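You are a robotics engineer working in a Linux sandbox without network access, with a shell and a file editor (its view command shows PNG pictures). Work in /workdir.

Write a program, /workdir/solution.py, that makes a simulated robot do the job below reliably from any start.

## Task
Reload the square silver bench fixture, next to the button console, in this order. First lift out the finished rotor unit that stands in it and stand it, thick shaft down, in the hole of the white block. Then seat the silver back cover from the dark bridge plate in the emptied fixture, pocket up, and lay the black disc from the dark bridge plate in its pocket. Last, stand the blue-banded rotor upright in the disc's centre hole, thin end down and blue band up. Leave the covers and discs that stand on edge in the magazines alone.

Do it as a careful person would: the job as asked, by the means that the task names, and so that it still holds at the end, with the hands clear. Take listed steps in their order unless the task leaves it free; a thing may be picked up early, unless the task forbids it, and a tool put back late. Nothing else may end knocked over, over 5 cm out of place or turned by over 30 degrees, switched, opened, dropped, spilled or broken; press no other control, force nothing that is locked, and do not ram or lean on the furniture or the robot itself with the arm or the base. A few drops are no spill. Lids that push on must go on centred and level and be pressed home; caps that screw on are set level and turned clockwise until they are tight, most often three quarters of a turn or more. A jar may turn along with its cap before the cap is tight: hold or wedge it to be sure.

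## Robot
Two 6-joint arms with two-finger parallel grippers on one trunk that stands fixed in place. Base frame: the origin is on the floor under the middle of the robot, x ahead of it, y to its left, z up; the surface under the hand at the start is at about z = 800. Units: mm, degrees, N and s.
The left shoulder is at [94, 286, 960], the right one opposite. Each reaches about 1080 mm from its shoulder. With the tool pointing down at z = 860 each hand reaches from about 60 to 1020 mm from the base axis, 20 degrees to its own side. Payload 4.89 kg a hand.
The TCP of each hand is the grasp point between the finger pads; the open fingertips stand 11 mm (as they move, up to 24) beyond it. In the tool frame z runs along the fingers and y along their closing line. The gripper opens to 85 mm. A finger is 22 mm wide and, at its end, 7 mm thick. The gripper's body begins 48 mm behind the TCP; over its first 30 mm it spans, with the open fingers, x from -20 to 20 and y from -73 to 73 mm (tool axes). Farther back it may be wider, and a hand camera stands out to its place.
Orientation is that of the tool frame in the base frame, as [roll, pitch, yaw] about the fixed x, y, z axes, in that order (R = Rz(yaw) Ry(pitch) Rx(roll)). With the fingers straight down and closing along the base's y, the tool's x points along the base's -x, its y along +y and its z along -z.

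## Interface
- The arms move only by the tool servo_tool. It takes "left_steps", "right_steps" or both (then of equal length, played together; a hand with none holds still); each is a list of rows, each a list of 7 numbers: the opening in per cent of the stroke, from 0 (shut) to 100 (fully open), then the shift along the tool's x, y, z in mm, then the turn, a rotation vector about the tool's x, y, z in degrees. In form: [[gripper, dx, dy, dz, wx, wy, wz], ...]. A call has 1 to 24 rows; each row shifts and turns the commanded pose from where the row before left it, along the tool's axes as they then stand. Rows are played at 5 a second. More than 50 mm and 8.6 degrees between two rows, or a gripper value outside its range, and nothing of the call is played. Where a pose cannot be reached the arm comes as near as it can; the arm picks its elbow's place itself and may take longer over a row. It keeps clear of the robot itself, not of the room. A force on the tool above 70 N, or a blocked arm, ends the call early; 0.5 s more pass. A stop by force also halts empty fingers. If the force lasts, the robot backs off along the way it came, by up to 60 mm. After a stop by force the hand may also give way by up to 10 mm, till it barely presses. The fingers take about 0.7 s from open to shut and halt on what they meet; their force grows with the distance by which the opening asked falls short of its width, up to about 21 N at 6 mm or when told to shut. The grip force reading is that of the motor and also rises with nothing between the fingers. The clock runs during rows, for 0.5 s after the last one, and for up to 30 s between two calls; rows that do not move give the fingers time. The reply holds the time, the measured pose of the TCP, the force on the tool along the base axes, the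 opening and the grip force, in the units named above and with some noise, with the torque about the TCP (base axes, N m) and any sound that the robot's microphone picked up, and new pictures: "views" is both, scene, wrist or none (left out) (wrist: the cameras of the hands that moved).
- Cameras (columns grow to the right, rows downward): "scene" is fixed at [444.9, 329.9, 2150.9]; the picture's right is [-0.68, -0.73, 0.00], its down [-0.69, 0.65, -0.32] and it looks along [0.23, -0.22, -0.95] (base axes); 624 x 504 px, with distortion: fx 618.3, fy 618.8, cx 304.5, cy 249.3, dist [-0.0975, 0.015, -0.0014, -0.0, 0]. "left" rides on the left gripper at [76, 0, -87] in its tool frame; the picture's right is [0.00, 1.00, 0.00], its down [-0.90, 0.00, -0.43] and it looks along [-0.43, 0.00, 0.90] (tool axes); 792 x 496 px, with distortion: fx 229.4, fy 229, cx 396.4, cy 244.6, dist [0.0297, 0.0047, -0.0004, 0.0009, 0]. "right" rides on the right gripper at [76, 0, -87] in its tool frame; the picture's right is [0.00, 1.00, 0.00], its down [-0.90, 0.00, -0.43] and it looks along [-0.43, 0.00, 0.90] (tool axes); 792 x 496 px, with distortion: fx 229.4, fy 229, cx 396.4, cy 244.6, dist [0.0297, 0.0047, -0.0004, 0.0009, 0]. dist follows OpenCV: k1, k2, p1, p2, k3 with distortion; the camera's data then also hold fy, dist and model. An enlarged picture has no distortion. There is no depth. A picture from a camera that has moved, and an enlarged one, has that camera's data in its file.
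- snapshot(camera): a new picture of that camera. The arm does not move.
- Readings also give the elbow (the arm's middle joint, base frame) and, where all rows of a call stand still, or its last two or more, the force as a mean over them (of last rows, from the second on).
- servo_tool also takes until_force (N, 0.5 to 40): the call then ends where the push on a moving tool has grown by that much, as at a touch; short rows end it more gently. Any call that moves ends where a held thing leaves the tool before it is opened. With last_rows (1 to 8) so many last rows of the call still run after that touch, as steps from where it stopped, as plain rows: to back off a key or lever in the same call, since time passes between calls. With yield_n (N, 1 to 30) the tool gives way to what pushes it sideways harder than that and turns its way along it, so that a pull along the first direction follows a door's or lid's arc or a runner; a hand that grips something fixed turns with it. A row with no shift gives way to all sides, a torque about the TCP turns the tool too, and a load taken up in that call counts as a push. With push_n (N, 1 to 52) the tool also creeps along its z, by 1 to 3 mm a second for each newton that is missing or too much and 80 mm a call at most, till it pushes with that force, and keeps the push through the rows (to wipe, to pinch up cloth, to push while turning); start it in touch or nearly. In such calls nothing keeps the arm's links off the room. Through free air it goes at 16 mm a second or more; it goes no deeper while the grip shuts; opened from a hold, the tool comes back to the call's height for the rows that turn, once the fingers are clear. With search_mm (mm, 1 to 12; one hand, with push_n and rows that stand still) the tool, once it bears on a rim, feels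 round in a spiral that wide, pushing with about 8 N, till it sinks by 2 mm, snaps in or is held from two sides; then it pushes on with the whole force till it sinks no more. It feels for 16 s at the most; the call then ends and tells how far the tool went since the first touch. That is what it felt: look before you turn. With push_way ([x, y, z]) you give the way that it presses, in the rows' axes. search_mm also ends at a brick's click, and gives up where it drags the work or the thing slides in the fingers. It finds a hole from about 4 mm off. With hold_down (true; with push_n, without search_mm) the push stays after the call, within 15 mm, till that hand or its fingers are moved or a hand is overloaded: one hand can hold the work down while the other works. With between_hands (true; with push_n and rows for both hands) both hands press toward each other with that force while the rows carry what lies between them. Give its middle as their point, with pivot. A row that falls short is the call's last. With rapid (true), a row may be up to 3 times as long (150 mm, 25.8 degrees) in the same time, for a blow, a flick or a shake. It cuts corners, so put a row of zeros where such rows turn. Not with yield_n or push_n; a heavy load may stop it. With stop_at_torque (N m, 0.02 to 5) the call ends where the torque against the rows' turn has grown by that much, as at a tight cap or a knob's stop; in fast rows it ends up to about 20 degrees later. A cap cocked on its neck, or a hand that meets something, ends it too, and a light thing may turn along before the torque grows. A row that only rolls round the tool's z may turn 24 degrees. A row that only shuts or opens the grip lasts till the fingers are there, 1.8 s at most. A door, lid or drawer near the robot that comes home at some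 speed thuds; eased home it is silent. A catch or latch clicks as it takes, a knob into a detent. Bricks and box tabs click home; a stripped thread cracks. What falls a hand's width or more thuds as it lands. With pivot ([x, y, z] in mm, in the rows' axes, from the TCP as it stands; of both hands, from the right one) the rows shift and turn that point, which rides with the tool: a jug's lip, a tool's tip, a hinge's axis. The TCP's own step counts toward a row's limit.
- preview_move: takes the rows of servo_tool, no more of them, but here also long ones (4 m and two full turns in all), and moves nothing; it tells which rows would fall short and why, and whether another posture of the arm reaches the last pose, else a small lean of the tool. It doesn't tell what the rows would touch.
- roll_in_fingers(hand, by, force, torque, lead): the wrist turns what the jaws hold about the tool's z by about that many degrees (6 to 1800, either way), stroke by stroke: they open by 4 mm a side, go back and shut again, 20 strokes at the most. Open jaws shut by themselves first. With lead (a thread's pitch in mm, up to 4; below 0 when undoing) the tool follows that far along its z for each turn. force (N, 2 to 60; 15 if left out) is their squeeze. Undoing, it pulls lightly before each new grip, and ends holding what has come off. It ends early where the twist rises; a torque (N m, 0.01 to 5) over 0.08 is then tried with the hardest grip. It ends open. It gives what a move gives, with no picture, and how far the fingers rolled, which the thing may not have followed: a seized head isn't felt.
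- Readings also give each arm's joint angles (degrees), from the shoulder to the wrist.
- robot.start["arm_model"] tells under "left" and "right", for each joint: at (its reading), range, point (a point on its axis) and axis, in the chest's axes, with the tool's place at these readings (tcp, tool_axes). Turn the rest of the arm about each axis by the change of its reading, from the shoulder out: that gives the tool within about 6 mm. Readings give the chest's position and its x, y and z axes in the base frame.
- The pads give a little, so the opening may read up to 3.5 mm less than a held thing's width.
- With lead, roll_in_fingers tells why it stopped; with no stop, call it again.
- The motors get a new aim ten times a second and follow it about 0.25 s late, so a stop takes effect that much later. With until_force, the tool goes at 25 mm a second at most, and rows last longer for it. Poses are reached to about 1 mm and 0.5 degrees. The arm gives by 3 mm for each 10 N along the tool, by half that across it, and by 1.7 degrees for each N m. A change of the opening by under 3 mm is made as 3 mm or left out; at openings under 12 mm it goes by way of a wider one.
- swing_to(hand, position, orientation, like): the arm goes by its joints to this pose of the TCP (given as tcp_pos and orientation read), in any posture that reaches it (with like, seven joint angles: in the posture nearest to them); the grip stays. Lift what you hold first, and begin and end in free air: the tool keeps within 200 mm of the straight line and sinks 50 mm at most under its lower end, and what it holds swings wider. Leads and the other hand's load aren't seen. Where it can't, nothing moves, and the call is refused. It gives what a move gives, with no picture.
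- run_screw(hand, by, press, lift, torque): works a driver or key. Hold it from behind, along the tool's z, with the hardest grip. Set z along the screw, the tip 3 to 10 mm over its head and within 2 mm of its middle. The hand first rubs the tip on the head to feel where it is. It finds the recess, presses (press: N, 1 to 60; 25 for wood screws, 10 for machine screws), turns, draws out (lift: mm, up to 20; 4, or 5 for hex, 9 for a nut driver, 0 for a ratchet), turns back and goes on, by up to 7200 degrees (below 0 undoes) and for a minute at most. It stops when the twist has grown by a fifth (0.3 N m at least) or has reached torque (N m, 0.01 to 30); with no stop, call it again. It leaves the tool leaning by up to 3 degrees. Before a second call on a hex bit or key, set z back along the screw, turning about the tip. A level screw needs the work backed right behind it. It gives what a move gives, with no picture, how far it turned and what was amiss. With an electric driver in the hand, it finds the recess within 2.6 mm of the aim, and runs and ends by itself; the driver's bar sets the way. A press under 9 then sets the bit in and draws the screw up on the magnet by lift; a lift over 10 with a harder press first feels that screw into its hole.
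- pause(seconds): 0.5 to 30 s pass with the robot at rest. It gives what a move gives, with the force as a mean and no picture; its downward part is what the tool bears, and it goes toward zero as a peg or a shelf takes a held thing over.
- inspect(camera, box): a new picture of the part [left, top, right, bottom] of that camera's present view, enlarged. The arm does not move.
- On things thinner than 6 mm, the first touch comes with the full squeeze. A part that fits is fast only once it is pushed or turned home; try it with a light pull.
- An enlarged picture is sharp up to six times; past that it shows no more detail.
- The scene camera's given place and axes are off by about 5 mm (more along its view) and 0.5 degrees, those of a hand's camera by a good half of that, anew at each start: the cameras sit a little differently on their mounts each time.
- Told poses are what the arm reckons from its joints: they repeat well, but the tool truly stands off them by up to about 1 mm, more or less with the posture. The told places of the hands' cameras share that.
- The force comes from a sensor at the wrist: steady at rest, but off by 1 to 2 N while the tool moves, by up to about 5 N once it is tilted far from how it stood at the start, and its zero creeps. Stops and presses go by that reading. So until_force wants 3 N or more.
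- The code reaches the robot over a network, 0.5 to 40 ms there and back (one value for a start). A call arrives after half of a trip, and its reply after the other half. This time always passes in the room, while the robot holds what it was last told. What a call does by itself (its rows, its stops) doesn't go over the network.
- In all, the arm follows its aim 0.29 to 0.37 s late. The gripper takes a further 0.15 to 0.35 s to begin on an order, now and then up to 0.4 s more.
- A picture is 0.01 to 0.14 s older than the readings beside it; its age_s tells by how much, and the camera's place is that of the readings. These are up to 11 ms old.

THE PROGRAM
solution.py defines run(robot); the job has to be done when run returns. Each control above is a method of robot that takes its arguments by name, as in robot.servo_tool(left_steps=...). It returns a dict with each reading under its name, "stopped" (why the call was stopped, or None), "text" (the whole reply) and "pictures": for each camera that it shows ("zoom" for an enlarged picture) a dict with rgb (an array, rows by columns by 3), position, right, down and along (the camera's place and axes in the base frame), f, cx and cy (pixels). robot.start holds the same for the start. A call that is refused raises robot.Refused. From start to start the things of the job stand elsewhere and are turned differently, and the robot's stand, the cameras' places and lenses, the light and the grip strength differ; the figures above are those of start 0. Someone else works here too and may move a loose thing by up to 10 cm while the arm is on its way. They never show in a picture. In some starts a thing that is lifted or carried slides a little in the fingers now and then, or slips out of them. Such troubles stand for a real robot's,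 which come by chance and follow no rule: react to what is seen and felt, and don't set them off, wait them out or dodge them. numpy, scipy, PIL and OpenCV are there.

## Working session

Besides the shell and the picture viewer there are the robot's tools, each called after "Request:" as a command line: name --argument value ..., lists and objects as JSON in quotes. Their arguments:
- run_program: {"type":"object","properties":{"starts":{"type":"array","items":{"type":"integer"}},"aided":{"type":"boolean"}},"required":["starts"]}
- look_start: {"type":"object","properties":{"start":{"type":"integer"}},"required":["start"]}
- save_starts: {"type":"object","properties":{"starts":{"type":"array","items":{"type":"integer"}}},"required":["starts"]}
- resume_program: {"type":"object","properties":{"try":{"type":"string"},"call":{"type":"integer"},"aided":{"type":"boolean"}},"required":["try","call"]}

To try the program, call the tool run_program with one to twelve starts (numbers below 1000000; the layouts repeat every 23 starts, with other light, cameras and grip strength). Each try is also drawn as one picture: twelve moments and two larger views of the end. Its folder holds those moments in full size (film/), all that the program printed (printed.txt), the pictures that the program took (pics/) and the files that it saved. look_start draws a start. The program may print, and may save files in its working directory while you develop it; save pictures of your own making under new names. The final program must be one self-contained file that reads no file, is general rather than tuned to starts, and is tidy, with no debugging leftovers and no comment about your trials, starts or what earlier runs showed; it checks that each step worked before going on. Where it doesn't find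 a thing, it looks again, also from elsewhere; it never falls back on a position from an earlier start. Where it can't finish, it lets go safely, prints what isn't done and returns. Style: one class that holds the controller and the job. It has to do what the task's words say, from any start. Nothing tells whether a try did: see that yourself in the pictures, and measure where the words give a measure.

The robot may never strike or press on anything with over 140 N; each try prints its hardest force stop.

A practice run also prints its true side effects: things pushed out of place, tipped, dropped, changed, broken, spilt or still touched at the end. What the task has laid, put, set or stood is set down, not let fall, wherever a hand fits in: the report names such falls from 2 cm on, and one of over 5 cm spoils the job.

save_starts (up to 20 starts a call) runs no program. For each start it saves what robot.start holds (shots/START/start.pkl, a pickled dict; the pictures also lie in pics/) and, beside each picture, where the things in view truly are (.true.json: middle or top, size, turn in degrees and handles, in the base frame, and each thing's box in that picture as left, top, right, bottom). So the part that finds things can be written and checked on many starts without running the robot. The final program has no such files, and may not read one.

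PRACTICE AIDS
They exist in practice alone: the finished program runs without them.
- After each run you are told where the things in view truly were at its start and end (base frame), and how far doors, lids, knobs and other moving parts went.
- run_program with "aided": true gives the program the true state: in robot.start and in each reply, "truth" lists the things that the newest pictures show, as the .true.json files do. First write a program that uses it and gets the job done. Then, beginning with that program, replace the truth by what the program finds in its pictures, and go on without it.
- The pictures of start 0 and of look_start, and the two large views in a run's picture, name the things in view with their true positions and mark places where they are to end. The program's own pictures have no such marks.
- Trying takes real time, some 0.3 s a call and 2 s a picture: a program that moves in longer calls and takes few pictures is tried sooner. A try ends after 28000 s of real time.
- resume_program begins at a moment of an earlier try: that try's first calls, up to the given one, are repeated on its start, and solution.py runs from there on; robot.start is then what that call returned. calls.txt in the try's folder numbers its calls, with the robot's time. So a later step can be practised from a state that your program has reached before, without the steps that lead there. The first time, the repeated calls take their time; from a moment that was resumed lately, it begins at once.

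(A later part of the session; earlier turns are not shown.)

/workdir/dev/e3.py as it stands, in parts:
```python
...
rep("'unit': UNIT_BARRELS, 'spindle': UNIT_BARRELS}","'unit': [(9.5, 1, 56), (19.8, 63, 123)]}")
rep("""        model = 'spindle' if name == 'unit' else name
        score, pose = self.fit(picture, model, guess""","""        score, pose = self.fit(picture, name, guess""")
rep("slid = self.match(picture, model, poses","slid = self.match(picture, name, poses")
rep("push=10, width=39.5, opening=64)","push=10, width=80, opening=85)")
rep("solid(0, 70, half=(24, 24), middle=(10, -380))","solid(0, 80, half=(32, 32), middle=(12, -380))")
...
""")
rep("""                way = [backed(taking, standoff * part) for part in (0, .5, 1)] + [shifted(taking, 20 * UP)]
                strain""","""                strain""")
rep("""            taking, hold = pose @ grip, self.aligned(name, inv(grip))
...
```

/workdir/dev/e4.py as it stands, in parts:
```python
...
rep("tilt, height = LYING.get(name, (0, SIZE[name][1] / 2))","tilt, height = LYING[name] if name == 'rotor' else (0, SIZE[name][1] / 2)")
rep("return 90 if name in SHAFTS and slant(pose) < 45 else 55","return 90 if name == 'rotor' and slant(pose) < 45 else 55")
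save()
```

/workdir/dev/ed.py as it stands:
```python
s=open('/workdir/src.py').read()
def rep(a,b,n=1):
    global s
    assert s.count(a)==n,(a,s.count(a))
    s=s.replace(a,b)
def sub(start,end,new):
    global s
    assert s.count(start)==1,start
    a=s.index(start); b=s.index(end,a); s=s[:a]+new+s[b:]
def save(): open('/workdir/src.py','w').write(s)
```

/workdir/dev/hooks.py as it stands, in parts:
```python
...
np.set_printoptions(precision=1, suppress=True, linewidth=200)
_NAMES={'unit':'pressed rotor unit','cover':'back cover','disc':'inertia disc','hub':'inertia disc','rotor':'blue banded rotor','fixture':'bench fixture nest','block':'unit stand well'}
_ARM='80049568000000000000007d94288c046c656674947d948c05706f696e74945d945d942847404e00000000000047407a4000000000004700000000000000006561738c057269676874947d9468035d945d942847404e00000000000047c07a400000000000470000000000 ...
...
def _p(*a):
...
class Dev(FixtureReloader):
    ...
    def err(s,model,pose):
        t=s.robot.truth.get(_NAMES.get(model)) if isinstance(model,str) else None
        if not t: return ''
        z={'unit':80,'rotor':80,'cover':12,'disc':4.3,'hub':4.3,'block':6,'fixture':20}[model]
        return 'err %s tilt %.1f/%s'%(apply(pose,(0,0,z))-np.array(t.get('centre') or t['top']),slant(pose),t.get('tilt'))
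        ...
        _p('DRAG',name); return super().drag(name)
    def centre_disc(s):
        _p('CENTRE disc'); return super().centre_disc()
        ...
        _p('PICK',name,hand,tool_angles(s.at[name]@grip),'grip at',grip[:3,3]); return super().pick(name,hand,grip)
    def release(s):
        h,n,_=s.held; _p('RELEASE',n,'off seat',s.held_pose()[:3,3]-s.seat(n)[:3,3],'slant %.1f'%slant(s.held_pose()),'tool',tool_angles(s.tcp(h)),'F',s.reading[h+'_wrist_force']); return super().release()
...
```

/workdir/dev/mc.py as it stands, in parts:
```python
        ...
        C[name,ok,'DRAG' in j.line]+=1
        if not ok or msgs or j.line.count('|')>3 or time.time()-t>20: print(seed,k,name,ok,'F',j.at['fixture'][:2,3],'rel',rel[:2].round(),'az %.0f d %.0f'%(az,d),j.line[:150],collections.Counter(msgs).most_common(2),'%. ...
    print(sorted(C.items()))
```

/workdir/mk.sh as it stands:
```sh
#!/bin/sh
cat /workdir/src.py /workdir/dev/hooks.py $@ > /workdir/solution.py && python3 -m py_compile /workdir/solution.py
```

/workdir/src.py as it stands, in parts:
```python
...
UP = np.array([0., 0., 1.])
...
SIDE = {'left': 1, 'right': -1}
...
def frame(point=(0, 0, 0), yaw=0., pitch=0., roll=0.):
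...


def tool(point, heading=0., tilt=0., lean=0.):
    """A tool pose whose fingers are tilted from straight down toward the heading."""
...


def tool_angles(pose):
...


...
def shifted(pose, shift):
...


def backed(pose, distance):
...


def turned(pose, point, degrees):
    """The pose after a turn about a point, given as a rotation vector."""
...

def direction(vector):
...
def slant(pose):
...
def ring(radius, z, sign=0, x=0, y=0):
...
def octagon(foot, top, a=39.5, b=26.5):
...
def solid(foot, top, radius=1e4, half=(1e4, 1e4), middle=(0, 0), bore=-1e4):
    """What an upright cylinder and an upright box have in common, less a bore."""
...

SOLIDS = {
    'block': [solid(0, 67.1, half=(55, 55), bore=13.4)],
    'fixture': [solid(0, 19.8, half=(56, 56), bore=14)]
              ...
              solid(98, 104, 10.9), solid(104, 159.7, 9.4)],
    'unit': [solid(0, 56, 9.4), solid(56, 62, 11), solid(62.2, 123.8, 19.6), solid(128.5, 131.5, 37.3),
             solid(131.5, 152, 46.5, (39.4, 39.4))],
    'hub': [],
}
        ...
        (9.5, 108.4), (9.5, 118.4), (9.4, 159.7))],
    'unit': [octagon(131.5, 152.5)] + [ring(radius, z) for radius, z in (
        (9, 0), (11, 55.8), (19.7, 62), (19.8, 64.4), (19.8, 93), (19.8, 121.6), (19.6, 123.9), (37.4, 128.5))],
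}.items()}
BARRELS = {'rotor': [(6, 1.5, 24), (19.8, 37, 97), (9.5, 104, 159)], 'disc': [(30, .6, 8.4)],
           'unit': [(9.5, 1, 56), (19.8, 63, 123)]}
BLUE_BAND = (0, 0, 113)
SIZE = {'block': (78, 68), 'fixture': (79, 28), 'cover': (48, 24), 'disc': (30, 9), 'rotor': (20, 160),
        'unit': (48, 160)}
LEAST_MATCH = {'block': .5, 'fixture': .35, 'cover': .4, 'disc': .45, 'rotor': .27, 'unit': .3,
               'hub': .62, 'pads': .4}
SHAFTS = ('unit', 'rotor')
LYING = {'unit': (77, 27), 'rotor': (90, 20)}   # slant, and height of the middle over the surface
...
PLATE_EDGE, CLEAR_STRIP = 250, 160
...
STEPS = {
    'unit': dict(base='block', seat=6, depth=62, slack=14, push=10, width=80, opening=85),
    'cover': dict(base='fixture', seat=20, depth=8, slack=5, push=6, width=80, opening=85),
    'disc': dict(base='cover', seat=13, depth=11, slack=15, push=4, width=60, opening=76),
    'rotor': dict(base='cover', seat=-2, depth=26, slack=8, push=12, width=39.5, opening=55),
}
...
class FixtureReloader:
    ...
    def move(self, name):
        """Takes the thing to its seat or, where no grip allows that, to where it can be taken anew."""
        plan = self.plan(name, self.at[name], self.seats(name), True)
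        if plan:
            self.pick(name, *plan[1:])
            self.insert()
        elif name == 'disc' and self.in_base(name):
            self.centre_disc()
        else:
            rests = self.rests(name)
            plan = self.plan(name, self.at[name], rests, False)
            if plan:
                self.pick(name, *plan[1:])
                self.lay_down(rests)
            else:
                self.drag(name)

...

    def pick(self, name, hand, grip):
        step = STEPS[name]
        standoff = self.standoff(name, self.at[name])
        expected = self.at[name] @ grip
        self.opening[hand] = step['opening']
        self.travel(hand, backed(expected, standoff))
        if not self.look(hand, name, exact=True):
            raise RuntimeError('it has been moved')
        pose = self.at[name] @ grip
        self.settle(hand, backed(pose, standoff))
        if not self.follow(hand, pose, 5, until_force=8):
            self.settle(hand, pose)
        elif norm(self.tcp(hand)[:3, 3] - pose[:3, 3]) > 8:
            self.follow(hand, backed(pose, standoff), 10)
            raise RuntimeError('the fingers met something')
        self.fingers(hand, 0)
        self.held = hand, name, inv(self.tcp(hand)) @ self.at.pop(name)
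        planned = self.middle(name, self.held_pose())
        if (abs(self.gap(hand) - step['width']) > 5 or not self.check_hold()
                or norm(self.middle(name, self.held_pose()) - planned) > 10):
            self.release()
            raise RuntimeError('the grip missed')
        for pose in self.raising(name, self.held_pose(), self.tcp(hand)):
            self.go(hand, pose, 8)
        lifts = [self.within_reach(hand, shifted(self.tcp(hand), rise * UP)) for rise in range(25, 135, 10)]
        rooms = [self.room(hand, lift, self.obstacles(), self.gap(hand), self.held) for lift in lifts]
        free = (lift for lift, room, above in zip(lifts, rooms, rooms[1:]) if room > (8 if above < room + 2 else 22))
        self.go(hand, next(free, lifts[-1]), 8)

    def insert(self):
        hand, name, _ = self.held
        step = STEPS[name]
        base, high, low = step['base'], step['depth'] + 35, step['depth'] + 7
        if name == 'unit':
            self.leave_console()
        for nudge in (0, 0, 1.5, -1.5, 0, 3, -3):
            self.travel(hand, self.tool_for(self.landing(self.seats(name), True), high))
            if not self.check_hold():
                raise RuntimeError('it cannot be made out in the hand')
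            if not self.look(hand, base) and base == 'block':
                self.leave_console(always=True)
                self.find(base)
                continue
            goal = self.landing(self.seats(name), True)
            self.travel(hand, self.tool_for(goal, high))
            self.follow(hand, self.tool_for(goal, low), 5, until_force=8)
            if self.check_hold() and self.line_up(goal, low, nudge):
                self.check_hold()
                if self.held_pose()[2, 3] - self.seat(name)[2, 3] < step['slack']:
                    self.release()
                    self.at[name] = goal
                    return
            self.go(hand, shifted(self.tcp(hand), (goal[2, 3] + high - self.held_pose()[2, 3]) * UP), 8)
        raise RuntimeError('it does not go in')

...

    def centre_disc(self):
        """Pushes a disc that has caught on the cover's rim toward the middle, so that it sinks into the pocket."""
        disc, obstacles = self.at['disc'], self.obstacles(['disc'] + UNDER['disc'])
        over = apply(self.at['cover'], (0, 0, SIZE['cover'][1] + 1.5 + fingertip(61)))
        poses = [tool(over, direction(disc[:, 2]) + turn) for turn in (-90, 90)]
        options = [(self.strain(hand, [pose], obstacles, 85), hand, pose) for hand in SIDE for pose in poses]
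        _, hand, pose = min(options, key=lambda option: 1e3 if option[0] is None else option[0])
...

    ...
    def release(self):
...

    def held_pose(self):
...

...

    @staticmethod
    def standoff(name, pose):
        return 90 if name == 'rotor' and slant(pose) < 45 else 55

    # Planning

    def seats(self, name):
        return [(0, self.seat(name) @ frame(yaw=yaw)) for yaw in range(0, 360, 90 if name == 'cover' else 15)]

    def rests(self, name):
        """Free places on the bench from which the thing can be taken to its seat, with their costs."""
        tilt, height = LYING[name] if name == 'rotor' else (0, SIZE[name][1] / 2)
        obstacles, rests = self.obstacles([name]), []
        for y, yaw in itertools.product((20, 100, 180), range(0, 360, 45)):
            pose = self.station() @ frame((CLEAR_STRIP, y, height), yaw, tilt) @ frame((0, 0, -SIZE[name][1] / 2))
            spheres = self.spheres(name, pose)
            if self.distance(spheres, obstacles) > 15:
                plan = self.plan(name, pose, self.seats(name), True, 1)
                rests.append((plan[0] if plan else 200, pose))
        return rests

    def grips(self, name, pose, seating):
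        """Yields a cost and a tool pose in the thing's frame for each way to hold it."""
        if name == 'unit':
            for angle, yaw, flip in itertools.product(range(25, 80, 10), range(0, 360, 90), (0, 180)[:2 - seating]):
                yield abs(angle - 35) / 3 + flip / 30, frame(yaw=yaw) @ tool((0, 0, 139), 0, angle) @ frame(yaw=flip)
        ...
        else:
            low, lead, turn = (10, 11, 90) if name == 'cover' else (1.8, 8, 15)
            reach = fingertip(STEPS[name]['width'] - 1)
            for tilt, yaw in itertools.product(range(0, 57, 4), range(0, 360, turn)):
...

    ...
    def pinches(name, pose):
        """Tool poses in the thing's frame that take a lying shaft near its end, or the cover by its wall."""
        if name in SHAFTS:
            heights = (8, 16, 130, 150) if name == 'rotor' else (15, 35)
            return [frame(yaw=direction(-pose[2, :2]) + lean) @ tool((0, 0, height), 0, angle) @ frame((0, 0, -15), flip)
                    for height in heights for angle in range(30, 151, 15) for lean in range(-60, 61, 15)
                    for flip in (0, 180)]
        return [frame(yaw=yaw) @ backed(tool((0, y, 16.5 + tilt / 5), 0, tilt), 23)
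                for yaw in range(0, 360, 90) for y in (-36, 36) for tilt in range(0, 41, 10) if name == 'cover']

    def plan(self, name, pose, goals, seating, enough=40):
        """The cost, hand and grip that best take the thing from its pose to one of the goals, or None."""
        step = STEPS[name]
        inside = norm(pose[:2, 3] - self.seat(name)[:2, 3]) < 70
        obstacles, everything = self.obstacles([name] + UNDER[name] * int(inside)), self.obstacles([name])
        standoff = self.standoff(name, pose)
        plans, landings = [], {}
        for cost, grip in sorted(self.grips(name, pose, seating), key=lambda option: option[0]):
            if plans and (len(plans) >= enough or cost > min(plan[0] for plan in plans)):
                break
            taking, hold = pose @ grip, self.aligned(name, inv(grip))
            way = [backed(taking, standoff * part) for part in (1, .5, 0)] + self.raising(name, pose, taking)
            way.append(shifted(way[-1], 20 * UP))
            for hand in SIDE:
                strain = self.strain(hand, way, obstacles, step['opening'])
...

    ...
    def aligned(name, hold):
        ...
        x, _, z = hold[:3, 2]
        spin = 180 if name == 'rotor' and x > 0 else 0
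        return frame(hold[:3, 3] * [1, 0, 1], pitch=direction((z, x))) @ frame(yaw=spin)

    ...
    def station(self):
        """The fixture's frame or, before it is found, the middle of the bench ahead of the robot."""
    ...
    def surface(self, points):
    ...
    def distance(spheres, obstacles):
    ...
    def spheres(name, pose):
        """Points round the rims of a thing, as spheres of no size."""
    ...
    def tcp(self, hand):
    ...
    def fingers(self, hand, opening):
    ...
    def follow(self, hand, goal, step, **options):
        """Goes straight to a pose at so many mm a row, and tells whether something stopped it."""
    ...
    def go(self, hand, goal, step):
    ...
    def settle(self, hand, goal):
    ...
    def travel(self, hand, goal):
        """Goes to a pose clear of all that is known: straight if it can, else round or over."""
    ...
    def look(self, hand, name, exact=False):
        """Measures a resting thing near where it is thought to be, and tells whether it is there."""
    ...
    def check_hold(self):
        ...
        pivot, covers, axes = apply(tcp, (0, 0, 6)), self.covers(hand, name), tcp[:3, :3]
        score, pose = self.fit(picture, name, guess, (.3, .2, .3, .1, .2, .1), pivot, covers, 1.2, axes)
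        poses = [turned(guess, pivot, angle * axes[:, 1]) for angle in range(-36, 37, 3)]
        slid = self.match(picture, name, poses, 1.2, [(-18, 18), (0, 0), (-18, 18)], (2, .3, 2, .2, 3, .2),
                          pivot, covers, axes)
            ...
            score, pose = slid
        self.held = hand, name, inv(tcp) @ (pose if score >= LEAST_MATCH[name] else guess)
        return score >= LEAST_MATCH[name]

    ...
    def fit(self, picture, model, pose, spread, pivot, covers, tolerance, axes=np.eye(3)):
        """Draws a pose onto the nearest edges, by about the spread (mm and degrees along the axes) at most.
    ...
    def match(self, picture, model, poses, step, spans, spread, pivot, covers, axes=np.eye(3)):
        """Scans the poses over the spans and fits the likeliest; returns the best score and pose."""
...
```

Request:
resume_program --try "017_start2" --call 276 --aided true

```text
start 2: the program crashed; ended at 1189 s after 478 calls; force stops 0; side effects: none; picture: runs/018_start2/film.png
truly, at the start (base frame, mm): pressed rotor unit middle [550.0, 175.0, 884.0], turned -90.0 degrees; unit stand well top [978.0, -204.0, 812.0], turned -158.0 degrees; back cover middle [944.0, 176.0, 818.0], turned -112.0 degrees; bench fixture nest top [550.0, 175.0, 820.0], turned -90.0 degrees; inertia disc middle [858.0, 345.0, 810.0], turned -119.0 degrees; back cover pocket top [944.0, 176.0, 819.0], turned -124.0 degrees; blue banded rotor middle [950.0, -20.0, 826.0], turned -90.0 degrees; inertia disc bore top [858.0, 345.0, 791.0], turned -131.0 degrees; back cover of the pressed unit middle [550.0, 175.0, 947.0], turned to 0.0 degrees (shut 0.0, open 360.0); red emergency stop middle [565.0, -205.0, 858.0], slid to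 0.0 (shut 0.0, open 8.0); press power switch middle [526.0, -150.0, 844.0], turned to 90.0 degrees (shut 0.0, open 90.0); counter reset button middle [522.0, -100.0, 839.0], slid to -0.0 (shut 0.0, open 4.0); press button middle [522.0, -50.0, 839.0], slid to -0.0 (shut 0.0, open 4.0); back button middle [522.0, 0.0, 839.0], slid to -0.0 (shut 0.0, open 4.0); index button middle [522.0, 50.0, 839.0], slid to -0.0 (shut 0.0, open 4.0); green rack middle [545.0, -390.0, 811.0], turned -90.0 degrees
truly, at the end (base frame, mm): pressed rotor unit middle [679.0, -33.0, 848.0], turned -107.0 degrees; back cover middle [550.0, 174.0, 832.0], turned -90.0 degrees; bench fixture nest top [550.0, 175.0, 820.0], turned -90.0 degrees; inertia disc middle [549.0, 175.0, 837.0], turned -119.0 degrees; back cover pocket top [550.0, 174.0, 833.0], turned -102.0 degrees; blue banded rotor middle [710.0, 355.0, 820.0], turned -90.0 degrees; inertia disc bore top [549.0, 175.0, 818.0], turned -131.0 degrees; white unit stand middle [978.0, -204.0, 840.0], turned -158.0 degrees; back cover of the pressed unit middle [624.0, -32.0, 878.0], turned to -12.3 degrees (shut 0.0, open 360.0); red emergency stop middle [565.0, -205.0, 858.0], slid to 0.0 (shut 0.0, open 8.0); press power switch middle [526.0, -150.0, 844.0], turned to 90.0 degrees (shut 0.0, open 90.0); counter reset button middle [522.0, -100.0, 839.0], slid to -0.0 (shut 0.0, open 4.0)
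truly, parts that move: back cover of the pressed unit turns from 0 (shut) to 360 (open) degrees: 0 at the start, -12.3 to 0.6 on the way, -12.3 at the end; red emergency stop slides from 0 (shut) to 8 (open) mm: 0 at the start, 0 to 0 on the way, 0 at the end; press power switch turns from 0 (shut) to 90 (open) degrees: 90 at the start, 90 to 90 on the way, 90 at the end; counter reset button slides from 0 (shut) to 4 (open) mm: -0 at the start, -0 to -0 on the way, -0 at the end; press button slides from 0 (shut) to 4 (open) mm: -0 at the start, -0 to -0 on the way, -0 at the end; back button slides from 0 (shut) to 4 (open) mm: -0 at the start, -0 to -0 on the way, -0 at the end; index button slides from 0 (shut) to 4 (open) mm: -0 at the start, -0 to -0 on the way, -0 at the end; arbor press ram slides from 0 (shut) to 39 (open) mm: 0 at the start, 0 to 0 on the way, 0 at the end
unit: no hand can get at it; trying again
unit: no hand can get at it; trying again
unit: no hand can get at it; trying again
unit: no hand can get at it; trying again
unit: no hand can get at it; trying again
unit: no hand can get at it; trying again
unit: no hand can get at it; trying again
unit: no hand can get at it; trying again
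unit: no hand can get at it; trying again
unit: no hand can get at it; trying again
unit: no hand can get at it; trying again
unit: no hand can get at it; trying again
Traceback (most recent call last):
  File "solution.py", line 1306, in run
    try: Exp(_Spy(robot)).run()
         ~~~~~~~~~~~~~~~~~~~~^^
  File "solution.py", line 1304, in run
    s.opening[hand]=85; s.bring('unit'); _p('EXP done',az)
                        ~~~~~~~^^^^^^^^
  File "solution.py", line 284, in bring
    raise LookupError(f'the {name} would not go in')
LookupError: the unit would not go in
```

```bash
cd /workdir; python3 dev/sm.py -a 018_start2 | grep -vE "pads|search| block " | cut -c1-150 | head -120
```

```text
== 018_start2
  [004] t369 r:wide unit 0.56 at [618.3 -60.2 806.7] err [-0. -0.4 -1.5] tilt 73.4/74
  MOVE unit t369
  PICK unit right [24.4 -8.6 43.9]
  [005] t377 r:exact unit 0.53 at [617.4 -60.5 807.9] err [-0.8 -0.3 -0.6] tilt 73.6/74
  [006] t387 r:held unit 0.48 at [617.6 -59.3 807.8] err [-0.7 0.2 -0.5] tilt 73.6/74
  [007] t409 r:held unit 0.36 at [1015.1 -191.8 919.4] err [2.3 1.5 1.6] tilt 15.2/12
  slid [-16.6 -0.8 10.7] 15.1 deg
  [009] t414 r:held unit 0.50 at [978.5 -204.2 877.8] err [-0.2 -0.7 -0.2] tilt 0.6/1
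  slid [1.7 -0.4 1.8] 0.7 deg
  stop t419 touch [974.3, -205.6, 1010.2] [-0.8, -0.7, -6.1] 80.0
  [011] t419 r:held unit 0.51 at [984. -202. 873.6] err [-0.7 -0.5 -0.5] tilt 2.9/3
  slid [-1.6 0. 2.1] 2.8 deg
  [012] t424 r:held unit 0.57 at [1000.1 -194.5 908.1] err [-0.7 -1.3 -0.2] tilt 10.1/10
  slid [-7. 0.2 6.9] 10.1 deg
  [014] t430 r:held unit 0.62 at [977.5 -203.5 880. ] err [-0.5 -0.9 -0. ] tilt 0.3/0
  stop t441 touch [974.4, -205.5, 951.2] [1.5, 0.2, -6.5] 80.0
  [016] t441 r:held unit 0.63 at [977. -204.1 811.4] err [0.1 -0.2 -0.6] tilt 0.2/0
  RELEASE unit off seat [-1.2 0.5 0.1] slant 0.2 tool [22.4 26.1 0.4] F [1.5, 0.2, -6.5]
  seated? unit True [-0. -0.1 -0.2] 0.0
  [017] t454 r:wide unit 0.51 at [977.7 -205. 809.7] err [3.9 -0.1 -2.4] tilt 2.4/0
  seated? unit True [-1.1 -1.1 -1.9] 2.4
  EXP done 1
  [020] t458 r:wide unit 0.53 at [975.5 -205.1 810.4] err [1.9 -0.7 -1.7] tilt 2.5/0
  PICK unit right [20.2 32.6 0.7]
  [022] t463 r:exact unit 0.47 at [972.7 -205.1 809.7] err [-1.2 -0.7 -2.4] tilt 2.2/0
  [023] t473 r:held unit 0.60 at [977.2 -204. 811.6] err [0.3 -0.2 -0.4] tilt 0.2/0
  slid [-2.4 -0. -0.8] 2.2 deg
  [024] t483 r:held unit 0.29 at [739.1 -28.6 858.3] err [6.5 7.5 -11.7] tilt 0.7/4
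  stop t493 touch [730.4, -40.6, 938.9] [-0.3, -0.6, -8.3] 80.0
  RELEASE unit off seat [-248.9 163. -10.8] slant 0.2 tool [45. 33.1 0. ] F [-0.3, -0.6, -8.3]
  [025] t506 r:wide unit 0.57 at [740.5 -35. 798.3] err [2.7 -0.1 -1.7] tilt 0.2/0
  EXP stood [740.6 -35. 798.4] 0.06003239181543902
  [027] t533 r:wide unit 0.20 at [713.4 -30.6 819.8] err [33.5 3.2 51.8] tilt 0.9/61
  [028] t533 r:wide unit 0.20 at [736.9 -16.8 800.8] err [41.2 21.1 30.9] tilt 12.5/61
  [029] t539 s:wide unit 0.39 at [567.5 157. 803. ] err [-111.5 190. 35. ] tilt 0.0/61
  [030] t539 s:wide unit 0.33 at [567.6 154.3 803. ] err [-111.4 187.2 35. ] tilt 0.0/61
  [031] t539 s:wide unit 0.17 at [563.2 -241.2 803. ] err [-115.8 -208.2 35. ] tilt 0.0/61
  [032] t539 s:wide unit 0.38 at [567.5 157.2 803. ] err [-111.5 190.2 35. ] tilt 0.0/61
  [033] t539 s:wide unit 0.33 at [602.6 28.9 803. ] err [-76.4 61.9 35. ] tilt 0.0/61
  [034] t553 l:wide unit 0.21 at [588.1 141.6 816.9] err [-95.1 173. 48.8] tilt 3.2/61
  [035] t553 l:wide unit 0.25 at [582.9 191.8 823.1] err [-105.3 213.8 53.8] tilt 10.3/61
  [036] t560 l:wide unit 0.21 at [580.8 126.1 807.3] err [-99.4 160.7 39.3] tilt 1.4/61
  [037] t560 l:wide unit 0.22 at [556.1 140.4 808.4] err [-106.2 164.9 38.2] tilt 13.5/61
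  [038] t567 s:wide unit 0.34 at [552.8 173.7 803. ] err [-126.2 206.7 35. ] tilt 0.0/61
  [039] t567 s:wide unit 0.32 at [552.8 172.3 803. ] err [-126.2 205.3 35. ] tilt 0.0/61
  [040] t567 s:wide unit 0.18 at [572.9 -118. 803. ] err [-106.1 -85. 35. ] tilt 0.0/61
  [041] t567 s:wide unit 0.18 at [573. -124. 803.] err [-106. -91. 35.] tilt 0.0/61
  [042] t567 s:wide unit 0.28 at [765.5 -19.5 812. ] err [8.7 8.2 -18. ] tilt 77.0/61
  [043] t581 l:wide unit 0.21 at [535.8 174.4 806.5] err [-143.7 207.2 38.5] tilt 0.4/61
  [044] t581 l:wide unit 0.23 at [532.2 176.1 812. ] err [-137.7 181.7 38.6] tilt 21.1/61
  [045] t586 l:wide unit 0.28 at [566.5 190.2 818.3] err [-110.3 222.8 50.2] tilt 1.6/61
  [046] t586 l:wide unit 0.23 at [582.8 200.8 824.3] err [-109.5 224.3 54.6] tilt 11.8/61
  [047] t593 l:wide unit 0.19 at [738.7 -6.9 859.6] err [-17.5 14. 28.9] tilt 77.5/61
  [048] t593 l:wide unit 0.23 at [734.7 -26.8 827.2] err [-13. 10.8 19.9] tilt 59.4/61
  [049] t593 l:wide unit 0.27 at [751. -11.6 845.2] err [-4.9 10.6 16.5] tilt 76.0/61
  [050] t593 l:wide unit 0.30 at [737.9 -29.4 820.9] err [-9.9 7.8 13.6] tilt 59.4/61
  [051] t593 l:wide unit 0.20 at [654.3 -24.5 796.3] err [-23.4 5.4 28.2] tilt 2.4/61
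  [052] t593 l:wide unit 0.24 at [686. -16.3 829.6] err [-23.5 19.3 55.5] tilt 22.5/61
  [053] t593 l:wide unit 0.19 at [655.9 -28.1 795.1] err [-22.4 3.7 27.1] tilt 1.0/61
  [054] t593 l:wide unit 0.23 at [648.8 -44.5 814.9] err [-35.9 3.5 45.3] tilt 11.6/61
  [055] t593 l:wide unit 0.21 at [649. 61.8 802.5] err [-34.6 91.9 34.3] tilt 3.9/61
  [056] t593 l:wide unit 0.30 at [669.4 20.6 806.8] err [-21.3 78.8 33.9] tilt 20.3/61
  [057] t613 l:wide unit 0.16 at [673.2 26.5 822.2] err [-16.5 83.8 49.7] tilt 19.4/61
  [058] t613 l:wide unit 0.20 at [669.3 8.2 824.7] err [-18.7 52.5 55.4] tilt 10.4/61
  [059] t626 r:wide unit 0.23 at [751.8 -52.2 854.5] err [-4.5 -8.1 23.9] tilt 77.5/61
  [060] t626 r:wide unit 0.23 at [726.3 -41.8 826.9] err [-16.6 -10.8 27. ] tilt 53.1/61
  [061] t626 r:wide unit 0.22 at [748.6 -72.7 854. ] err [-5.1 -17.7 24.2] tilt 76.8/61
  [062] t626 r:wide unit 0.22 at [714.8 -52.3 846.9] err [-36.7 -9.2 31.3] tilt 66.1/61
  [063] t626 r:wide unit 0.20 at [647.5 -113.2 802.5] err [-38.8 -84.6 34. ] tilt 6.2/61
  [064] t626 r:wide unit 0.26 at [663.4 -99.2 804.2] err [-31.4 -79.6 33.4] tilt 15.0/61
  [065] t626 r:wide unit 0.21 at [642.7 -121.1 808.6] err [-41.2 -86.5 40.5] tilt 3.7/61
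  [066] t626 r:wide unit 0.23 at [655.8 -97.6 803.3] err [-34.6 -76.6 33.6] tilt 12.0/61
  [067] t626 r:wide unit 0.20 at [714.9 -59.8 872.1] err [-41.3 -14.9 41.5] tilt 77.4/61
  [068] t626 r:wide unit 0.18 at [714.8 -52.7 847.6] err [-36.8 -9.8 31.9] tilt 66.2/61
  [069] t650 r:wide unit 0.20 at [855.7 -210.3 818.2] err [177.7 -179.5 50.2] tilt 1.7/61
  [070] t650 r:wide unit 0.21 at [863.8 -204.1 826.4] err [169.4 -182.5 56.1] tilt 13.9/61
  [071] t650 r:wide unit 0.15 at [636.6 -113.8 794.9] err [-43.2 -81.9 26.9] tilt 1.0/61
  [072] t650 r:wide unit 0.19 at [647.7 -101.3 819.8] err [-49.7 -90.7 46.4] tilt 21.2/61
  [073] t650 r:wide unit 0.21 at [892.8 -195.1 825.9] err [211. -165.1 57.8] tilt 3.0/61
  [074] t650 r:wide unit 0.19 at [889.7 -193.4 828.8] err [195.8 -171.1 58.6] tilt 13.2/61
  [075] t650 r:wide unit 0.11 at [785.2 -435.3 813.2] err [100. -325.9 -11.9] tilt 73.4/61
  [076] t650 r:wide unit 0.11 at [782.1 -451.4 817.1] err [109.1 -338.9 -24.2] tilt 85.2/61
  [077] t650 r:wide unit 0.12 at [623.8 -229.6 808.9] err [-55.4 -197.8 40.9] tilt 0.9/61
  [078] t650 r:wide unit 0.18 at [623.1 -199.1 801.5] err [-53.1 -181.1 32.1] tilt 11.0/61
  [079] t667 r:wide unit 0.16 at [1082.1 103.7 834.3] err [411.4 59.1 4.2] tilt 77.1/61
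  [080] t667 r:wide unit 0.17 at [1117.2 99.4 794.4] err [441.2 56.7 -27.9] tilt 71.2/61
  [081] t667 r:wide unit 0.09 at [1064.6 -6.3 797.1] err [386. 27.3 29.1] tilt 0.5/61
  [082] t667 r:wide unit 0.26 at [1037.9 -38.5 832.9] err [391.7 -7.1 57.9] tilt 24.2/61
  [083] t667 r:wide unit 0.12 at [1101.7 -25.7 820.5] err [422.4 5.4 52.5] tilt 1.4/61
  [084] t667 r:wide unit 0.26 at [1042.2 -36.3 831.2] err [395.7 -5.2 56.3] tilt 24.0/61
  [085] t667 r:wide unit 0.11 at [1139.6 -15.9 814.9] err [460.9 15.9 46.9] tilt 0.9/61
  [086] t667 r:wide unit 0.31 at [1104.2 -22.2 804.3] err [457.5 8.5 29.5] tilt 23.9/61
  [087] t667 r:wide unit 0.19 at [1154.6 -160.1 842.2] err [443.5 -55.9 11.2] tilt 77.7/61
  [088] t667 r:wide unit 0.17 at [1144.5 -134.7 841.8] err [445. -24.8 1.4] tilt 84.5/61
  [089] t686 r:wide unit 0.18 at [1078.2 -51.8 829.5] err [428.5 -21.3 55.9] tilt 21.6/61
  [090] t686 r:wide unit 0.17 at [1118.3 -21. 821.4] err [437.7 13. 53.4] tilt 1.4/61
  [091] t696 l:wide unit 0.23 at [734.6 213.4 843.4] err [40.9 322.4 15.5] tilt 75.4/61
  [092] t696 l:wide unit 0.20 at [710.8 199.2 881.3] err [13.2 309.7 40.7] tilt 84.6/61
  [093] t696 l:wide unit 0.22 at [736.5 211.2 841.1] err [45. 321.3 10.3] tilt 77.6/61
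  [094] t696 l:wide unit 0.22 at [712.2 198.4 881.2] err [14.2 308.8 40.7] tilt 84.6/61
  [095] t696 l:wide unit 0.18 at [714.1 201.7 870.5] err [19.8 310.9 41.5] tilt 76.3/61
  [096] t696 l:wide unit 0.21 at [717.1 201.5 872.9] err [23.7 313.2 27. ] tilt 88.4/61
  [097] t696 l:wide unit 0.22 at [598.8 262.6 831.2] err [-79. 295.9 63.2] tilt 0.9/61
  [098] t696 l:wide unit 0.24 at [655.3 256.7 833.1] err [-52.1 296.7 59.6] tilt 21.4/61
  [099] t696 l:wide unit 0.17 at [766.5 222. 809.5] err [62.5 328.9 -20.9] tilt 77.3/61
  [100] t696 l:wide unit 0.18 at [755.1 214.8 822. ] err [57.4 325.1 -17.5] tilt 83.9/61
  [101] t728 l:wide unit 0.18 at [593.2 -22.3 800.6] err [-89.3 10.4 32.6] tilt 2.5/61
  [102] t728 l:wide unit 0.18 at [576.8 0.1 812.4] err [-98.5 17.6 42.8] tilt 11.5/61
  [103] t728 l:wide unit 0.18 at [592.9 -22.4 800.4] err [-89. 10.3 32.4] tilt 2.1/61
  [104] t728 l:wide unit 0.20 at [601.1 -14.5 828.2] err [-90.1 7.1 58.5] tilt 12.1/61
  [105] t728 l:wide unit 0.19 at [643.1 -19.8 852.3] err [-113.8 19.2 21.5] tilt 77.6/61
  [106] t728 l:wide unit 0.20 at [658. -16.7 855.4] err [-100.8 14.1 13. ] tilt 85.9/61
  [107] t728 l:wide unit 0.18 at [647.1 -20.7 850.3] err [-109.5 18. 21.1] tilt 76.4/61
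  [108] t728 l:wide unit 0.21 at [635.2 -29.4 846.9] err [-114.4 21.5 32. ] tilt 65.6/61
  [109] t728 l:wide unit 0.18 at [481.9 15.4 860.1] err [-122.3 28.2 32. ] tilt 75.6/61
  [110] t728 l:wide unit 0.18 at [489.7 -13.7 904.8] err [-111.6 8.8 41. ] tilt 101.4/61
  [111] t759 r:wide unit 0.14 at [1087.4 -219.8 815.4] err [407.5 -187.3 47.4] tilt 0.7/61
  [112] t759 r:wide unit 0.23 at [1101.1 -194.9 812.8] err [454.9 -162.2 37.8] tilt 24.3/61
  [113] t759 r:wide unit 0.25 at [935.9 -270.4 800.5] err [251. -238.3 32.2] tilt 4.3/61
```

```bash
cd /workdir/dev; cp ../src.py src_v5.py; cat > e6.py <<'E'
from ed import *
rep("SOLIDS = {\n","""# The unit's cap spins freely, so in a hand the unit is known by its round part alone, the 'spindle'.
SPINDLE_SOLIDS = [solid(0, 56, 9.4), solid(56, 62, 11), solid(62.2, 123.8, 19.6), solid(128.5, 131.5, 37.3)]
SPINDLE_EDGES = [ring(radius, z) for radius, z in (
    (9, 0), (11, 55.8), (19.7, 62), (19.8, 64.4), (19.8, 93), (19.8, 121.6), (19.6, 123.9), (37.4, 128.5))]
SPINDLE_BARRELS = [(9.5, 1, 56), (19.8, 63, 123)]
SOLIDS = {
""")
sub("    'unit': [solid(0, 56, 9.4)","    'hub': [],","""    'unit': SPINDLE_SOLIDS + [solid(131.5, 152, 46.5, (39.4, 39.4))],
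    'spindle': SPINDLE_SOLIDS + [solid(131.5, 152, 47)],
""")
sub("    'unit': [octagon(131.5, 152.5)] + [ring","}.items()}","""    'unit': SPINDLE_EDGES + [octagon(131.5, 152.5)],
    'spindle': SPINDLE_EDGES,
""")
rep("'unit': [(9.5, 1, 56), (19.8, 63, 123)]}","'unit': SPINDLE_BARRELS, 'spindle': SPINDLE_BARRELS}")
rep("""'rotor': .27, 'unit': .3,
               'hub'""","""'rotor': .27, 'unit': .34,
               'spindle': .3, 'hub'""")
rep("""        score, pose = self.fit(picture, name, guess, (.3""","""        model = 'spindle' if name == 'unit' else name
        score, pose = self.fit(picture, model, guess, (.3""")
rep("slid = self.match(picture, name, poses","slid = self.match(picture, model, poses")
rep("""(pose if score >= LEAST_MATCH[name] else guess)
        return score >= LEAST_MATCH[name]""","""(pose if score >= LEAST_MATCH[model] else guess)
        return score >= LEAST_MATCH[model]""")
rep("push=10, width=80, opening=85)","push=10, width=39.5, opening=64)")
rep("spin = 180 if name == 'rotor' and x > 0 else 0","spin = 180 if name in SHAFTS and x > 0 else 0")
rep("return 90 if name == 'rotor' and slant(pose) < 45 else 55","return 90 if name in SHAFTS and slant(pose) < 45 else 55")
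sub("""        if name == 'unit':
            for angle, yaw, flip""","""        else:
            low, lead, turn""","""        if name in SHAFTS:
            down, lying = direction(-pose[2, :2]), slant(pose) > 45
            if name == 'rotor' and seating:
                ways = [(abs(angle - 55) / 2, angle, 84, 0) for angle in (45, 55, 65)]
            elif name == 'rotor':
                ways = [(abs(angle - 90) / 2 + abs(height - 78) + flip / 30, angle, height, flip)
                        for angle in range(55, 142, 8) for height in (78, 86, 66, 54) for flip in (0, 180)]
            elif lying:
                ways = [(abs(angle - 88) / 2, angle, min(angle + 19, 103), flip)
                        for angle in range(80, 129, 8) for flip in (0, 180) if not seating]
            else:
                ways = [(0, 65, 83, 0), (2, 70, 88, 0)]
            leans = (0, -12, 12, -24, 24, -36, 36) if lying else range(-180, 180, 15)
            for (cost, angle, height, flip), lean, back in itertools.product(ways, leans, (4.5, 9, 14)):
                grip = frame(yaw=down + lean) @ tool((0, 0, height), 0, angle) @ frame((0, 0, -back), flip)
                yield cost + 2 * back + lying * abs(lean) / 2, grip
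""")
sub("""    @staticmethod
    def raising(""","""    @staticmethod
    def pinches""",'''    @staticmethod
    def rearing(pose, start):
        """The tool poses from the start on that turn the unit upright about the rim of its foot."""
        axis = np.cross(pose[:3, 2], UP) / max(norm(pose[:2, 2]), 1e-6)
        rim = pose[:3, 3] + 9 * np.cross(pose[:3, 2], axis)
        turns = np.linspace(0, slant(pose), int(slant(pose) / 12) + 2)
        return [shifted(turned(start, rim, turn * axis), -turn / 50 * UP) for turn in turns]

    def plan_rearing(self, pose):
        """The cost, hand and grip on the cap that stand the lying unit up where it can be taken, or None."""
        foot, obstacles = pose[:3, 3], self.obstacles(['unit'])
        at_edge = abs(foot[0] - self.station()[0, 3] - PLATE_EDGE) < 25
        if slant(pose) < 45 or at_edge or foot[2] > self.surface(foot) + 14:
            return None
        options = []
        for hand, angle, yaw in itertools.product(SIDE, range(25, 70, 10), range(0, 360, 90)):
            grip = frame(yaw=yaw) @ tool((0, 0, 141), 0, angle)
            way = self.rearing(pose, pose @ grip)
            strain = self.strain(hand, [backed(way[0], 55), *way, backed(way[-1], 55)], obstacles, 85)
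            if strain is not None:
                options.append((strain + abs(angle - 40) / 3, hand, grip))
        onward = options and self.plan('unit', self.rearing(pose, pose)[-1], self.seats('unit'), True, 1)
        return min(((cost + onward[0], *rest) for cost, *rest in options), key=lambda plan: plan[0]) if onward else None

''')
rep("""            way = [backed(taking, standoff * part) for part in (1, .5, 0)] + self.raising(name, pose, taking)
            way.append(shifted(way[-1], 20 * UP))
""","""            way = [backed(taking, standoff * part) for part in (0, .5, 1)] + [shifted(taking, 20 * UP)]
""")
rep("""        for pose in self.raising(name, self.held_pose(), self.tcp(hand)):
            self.go(hand, pose, 8)
""","")
sub("""    def pick(self, name, hand, grip):""","""        self.held = hand, name, inv(self.tcp(hand)) @ self.at.pop(name)""",'''    def close_on(self, name, hand, grip, opening):
        """Goes in front of the thing, measures it once more, and shuts the fingers on it."""
        standoff = self.standoff(name, self.at[name])
        self.opening[hand] = opening
        self.travel(hand, backed(self.at[name] @ grip, standoff))
        if not self.look(hand, name, exact=True):
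            raise RuntimeError('it has been moved')
        pose = self.at[name] @ grip
        self.settle(hand, backed(pose, standoff))
        if not self.follow(hand, pose, 5, until_force=8):
            self.settle(hand, pose)
        elif norm(self.tcp(hand)[:3, 3] - pose[:3, 3]) > 8:
            self.follow(hand, backed(pose, standoff), 10)
            raise RuntimeError('the fingers met something')
        self.fingers(hand, 0)

    def pick(self, name, hand, grip):
        step = STEPS[name]
        self.close_on(name, hand, grip, step['opening'])
''')
rep('''    def centre_disc(self):''','''    def stand_up(self, hand, grip):
        """Rears the lying unit up by its cap while its foot bears; a hand that carried it level would let it swing."""
        self.close_on('unit', hand, grip, 85)
        for _ in range(2):
            for pose in self.rearing(self.at['unit'], self.tcp(hand))[1:]:
                self.follow(hand, pose, 8)
            self.at['unit'] = self.tcp(hand) @ inv(grip)
            if not self.look(hand, 'unit'):
                break
        self.fingers(hand, 85)
        self.go(hand, backed(self.tcp(hand), 55), 10)

    def centre_disc(self):''')
rep("""        if plan:
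            self.pick(name, *plan[1:])
            self.insert()
        elif name""","""        rearing = name == 'unit' and self.plan_rearing(self.at[name])
        if plan:
            self.pick(name, *plan[1:])
            self.insert()
        elif rearing:
            self.stand_up(*rearing[1:])
        elif name""")
sub("        tilt, height = LYING[name] if name == 'rotor'","    def grips(","""        half, obstacles, rests = SIZE[name][1] / 2, self.obstacles([name]), []
        stances = {'unit': [(0, half), LYING['unit']], 'rotor': [LYING['rotor']]}.get(name, [(0, half)])
        for (tilt, height), y, yaw in itertools.product(stances, (-60, 20, 100, 180), range(0, 360, 45)):
            pose = self.station() @ frame((CLEAR_STRIP, y, height), yaw, tilt) @ frame((0, 0, -half))
            if self.distance(self.spheres(name, pose), obstacles) > 15:
                if name == 'unit' and tilt:
                    plan, detour = self.plan_rearing(pose), 250
                else:
                    plan, detour = self.plan(name, pose, self.seats(name), True, 1), 0
                rests.append(((plan[0] if plan else 200) + detour, pose))
        return rests

""")
save()
E
python3 e6.py; sed -i "s/_NAMES={/_NAMES={'spindle':'pressed rotor unit',/; s/z={'unit':80,/z={'unit':80,'spindle':80,/" hooks.py
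python3 - <<'E'
s=open('off.py').read()
s=s.replace("    def release(s):","    def stand_up(s,hand,grip):\n        s.width=79; s.line+=' | REAR %s %d,%d,%d'%(hand[0],*tool_angles(s.at['unit']@grip).round()); super().stand_up(hand,grip)\n    def release(s):")
open('off.py','w').write(s)
s=open('hooks.py').read()
s=s.replace("    def centre_disc(s):","    def stand_up(s,hand,grip):\n        _p('STAND UP',hand,tool_angles(s.at['unit']@grip)); return super().stand_up(hand,grip)\n    def centre_disc(s):")
open('hooks.py','w').write(s)
E
sed -i "s/j.line.count('|')>3/j.line.count('|')>int(__import__('os').environ.get('N',3))/" mc.py
export OMP_NUM_THREADS=1; (timeout 560 python3 mc.py 0 30 unit > /tmp/o1 2>&1 &) ; N=0 timeout 560 python3 mc.py 30 60 unit > /tmp/o2 2>&1; sleep 20; cat /tmp/o1 /tmp/o2 | sed 's/| DRAG /D/g' | cut -c1-250
```

```text
9 9 unit False F [600.  75.] rel [ 260. -200.] az -146 d 22  | unit r 34,-3,0 > 90,-3 | unit l -90,11,0 > -90,11 | unit l -90,11,0 > -90,11 | unit l -90,11,0 > -90,11 | unit l -90,11,0 > -90,11 | unit l -90,11, [("LookupError('the unit would not go i
10 17 unit False F [600. 125.] rel [ 346. -472.] az -49 d 3  | unit r -52,27,13 > 0,27 | unit l 0,11,0 > 0,11 | unit l 0,11,0 > 0,11 | unit l 0,11,0 > 0,11 | unit l 0,11,0 > 0,11 | unit l 0,11,0 > 0,11 | unit l [("LookupError('the unit would not go i
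17 17 unit False F [600. 125.] rel [ 451. -308.] az 162 d 24  DDDDDDDDDDDD[('unit: no hand can get at it; trying again', 12), ("LookupError('the unit would not go in')", 1)] 27s
22 17 unit False F [600. 125.] rel [ 396. -319.] az -4 d 1  | unit r -4,43,0 > 0,43 | unit l 0,11,0 > 0,11 | unit l 0,11,0 > 0,11 | unit l 0,11,0 > 0,11 | unit l 0,11,0 > 0,11 | unit l 0,11,0 > 0,11 | unit l 0 [("LookupError('the unit would not go in
[(('unit', False, False), 3), (('unit', False, True), 1), (('unit', True, False), 26)]
30 2 unit True F [550. 175.] rel [ 313. -293.] az -145 d 27  | unit l 36,-11,-24 > 90,-88 | unit r 20,65,0 > 22,65 [] 4s
31 12 unit True F [600. 125.] rel [ 478. -485.] az 109 d 14  | unit r -77,-5,35 > 90,-3 | unit l 90,-3,0 > 90,-80 | unit r 11,65,0 > 20,65 [] 6s
32 20 unit True F [550. 125.] rel [ 224. -197.] az -12 d 22  | REAR r -12,-12,0 | unit r 94,65,0 > 63,65 [] 1s
33 20 unit True F [550. 125.] rel [ 408. -338.] az 75 d 24  | unit r 75,11,-24 > 45,11 | unit l -135,-11,0 > 90,-88 | unit r 16,65,0 > 18,65 [] 6s
34 1 unit True F [550.  25.] rel [71. 34.] az 122 d 3  | REAR r 122,-32,0 | unit r 95,65,0 > 57,65 [] 0s
35 2 unit True F [550. 175.] rel [ 354. -315.] az 59 d 6  | unit l -123,-11,36 > 90,-88 | unit r 15,65,0 > 22,65 [] 4s
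36 8 unit True F [550. 125.] rel [ 415. -273.] az -167 d 27  D| unit l 17,-4,-23 > 90,-80 | unit r 5,65,0 > 5,65 [] 6s
37 3 unit True F [550. 125.] rel [ 204. -154.] az 119 d 64  | unit l -61,-11,0 > 90,-88 | unit r 6,65,0 > 45,65 [] 2s
38 5 unit True F [650. 225.] rel [ 348. -289.] az 128 d 4  | unit r 132,18,-37 > 45,19 | unit l -135,-11,0 > 90,-88 | unit r 18,65,0 > 13,65 [] 9s
39 22 unit True F [550. 225.] rel [ 151. -146.] az -122 d 8  | unit l 58,-11,0 > 90,-88 | unit l 1,65,0 > -56,65 [] 3s
40 12 unit True F [600. 125.] rel [ 240. -209.] az 99 d 58  | unit l -83,-3,12 > 90,-80 | unit r 11,65,0 > 20,65 [] 3s
41 15 unit True F [550. 125.] rel [ 225. -157.] az -105 d 51  | unit l 75,-11,0 > 90,-88 | unit l -8,65,0 > -59,65 [] 3s
42 2 unit True F [550. 175.] rel [ 154. -141.] az -60 d 41  | REAR r -60,-42,0 | unit r 105,65,0 > 82,65 [] 1s
43 11 unit False F [600. 125.] rel [ 440. -453.] az -153 d 22  DDDDDDDDDDDD[('unit: no hand can get at it; trying again', 12), ("LookupError('the unit would not go in')", 1)] 27s
44 15 unit True F [550. 125.] rel [ 454. -302.] az 98 d 16  D| unit r 101,18,-25 > 90,19 | unit l -90,-11,0 > 90,-88 | unit l -4,65,0 > -59,65 [] 7s
45 21 unit True F [550. 225.] rel [ 181. -188.] az -58 d 65  | REAR r -58,-42,0 | unit l -84,65,0 > -54,65 [] 1s
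46 11 unit True F [600. 125.] rel [ 364. -441.] az 117 d 16  | unit r -67,-4,23 > 90,-3 | unit l 90,-11,0 > 90,-88 | unit r 13,65,0 > 19,65 [] 6s
47 2 unit True F [550. 175.] rel [ 290. -100.] az 112 d 14  | unit l -68,-11,0 > 90,-88 | unit r 16,65,0 > 22,65 [] 4s
48 2 unit True F [550. 175.] rel [ 251. -130.] az 31 d 48  | unit l -149,-11,0 > 90,-88 | unit r 12,65,0 > 22,65 [] 3s
49 0 unit True F [550. 125.] rel [ 333. -424.] az -135 d 7  | unit r 45,-11,0 > 90,-11 | unit l 90,-11,0 > 90,-88 | unit l -11,65,0 > -51,65 [] 4s
50 17 unit True F [600. 125.] rel [188.   3.] az -25 d 11  | unit l -25,11,0 > -45,11 | unit l 135,-3,0 > 90,-80 | unit r 12,65,0 > 13,65 [] 5s
51 8 unit True F [550. 125.] rel [ 198. -116.] az -70 d 61  | REAR l -70,-12,0 | unit r 93,65,0 > 65,65 [] 0s
52 22 unit True F [550. 225.] rel [ 161. -211.] az 143 d 10  | unit l -37,-11,0 > -90,-88 | unit l -42,65,0 > -56,65 [] 3s
53 17 unit False F [600. 125.] rel [ 280. -302.] az -37 d 61  | unit r -37,27,0 > 0,27 | unit l 0,11,0 > 0,11 | unit l 0,11,0 > 0,11 | unit l 0,11,0 > 0,11 | unit l 0,11,0 > 0,11 | unit l 0,11,0 > 0,11 | unit l  [("LookupError('the unit would not go 
54 7 unit True F [550.  75.] rel [ 227. -259.] az 32 d 32  | REAR r 32,-12,0 | unit r 89,65,0 > 75,65 [] 1s
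55 22 unit True F [550. 225.] rel [ -98. -100.] az 102 d 6  | REAR r 102,-32,0 | unit l 5,70,0 > -71,70 [] 1s
56 8 unit False F [550. 125.] rel [ 394. -261.] az 1 d 15  | unit r -1,19,12 > 0,19 | unit l 0,11,0 > 0,11 | unit l 0,11,0 > 0,11 | unit l 0,11,0 > 0,11 | unit l 0,11,0 > 0,11 | unit l 0,11,0 > 0,11 | unit l  [("LookupError('the unit would not go in'
57 1 unit True F [550.  25.] rel [176. -27.] az -73 d 80  | REAR l -73,-12,0 | unit r 95,65,0 > 57,65 [] 0s
58 11 unit True F [600. 125.] rel [ 105. -129.] az -56 d 3  | REAR r -56,-42,0 | unit r 119,65,0 > 49,65 [] 0s
59 18 unit True F [550. 125.] rel [127.  68.] az -1 d 4  | REAR l -1,-32,0 | unit r -18,65,0 > -10,65 [] 0s
[(('unit', False, False), 2), (('unit', False, True), 1), (('unit', True, False), 25), (('unit', True, True), 2)]
```

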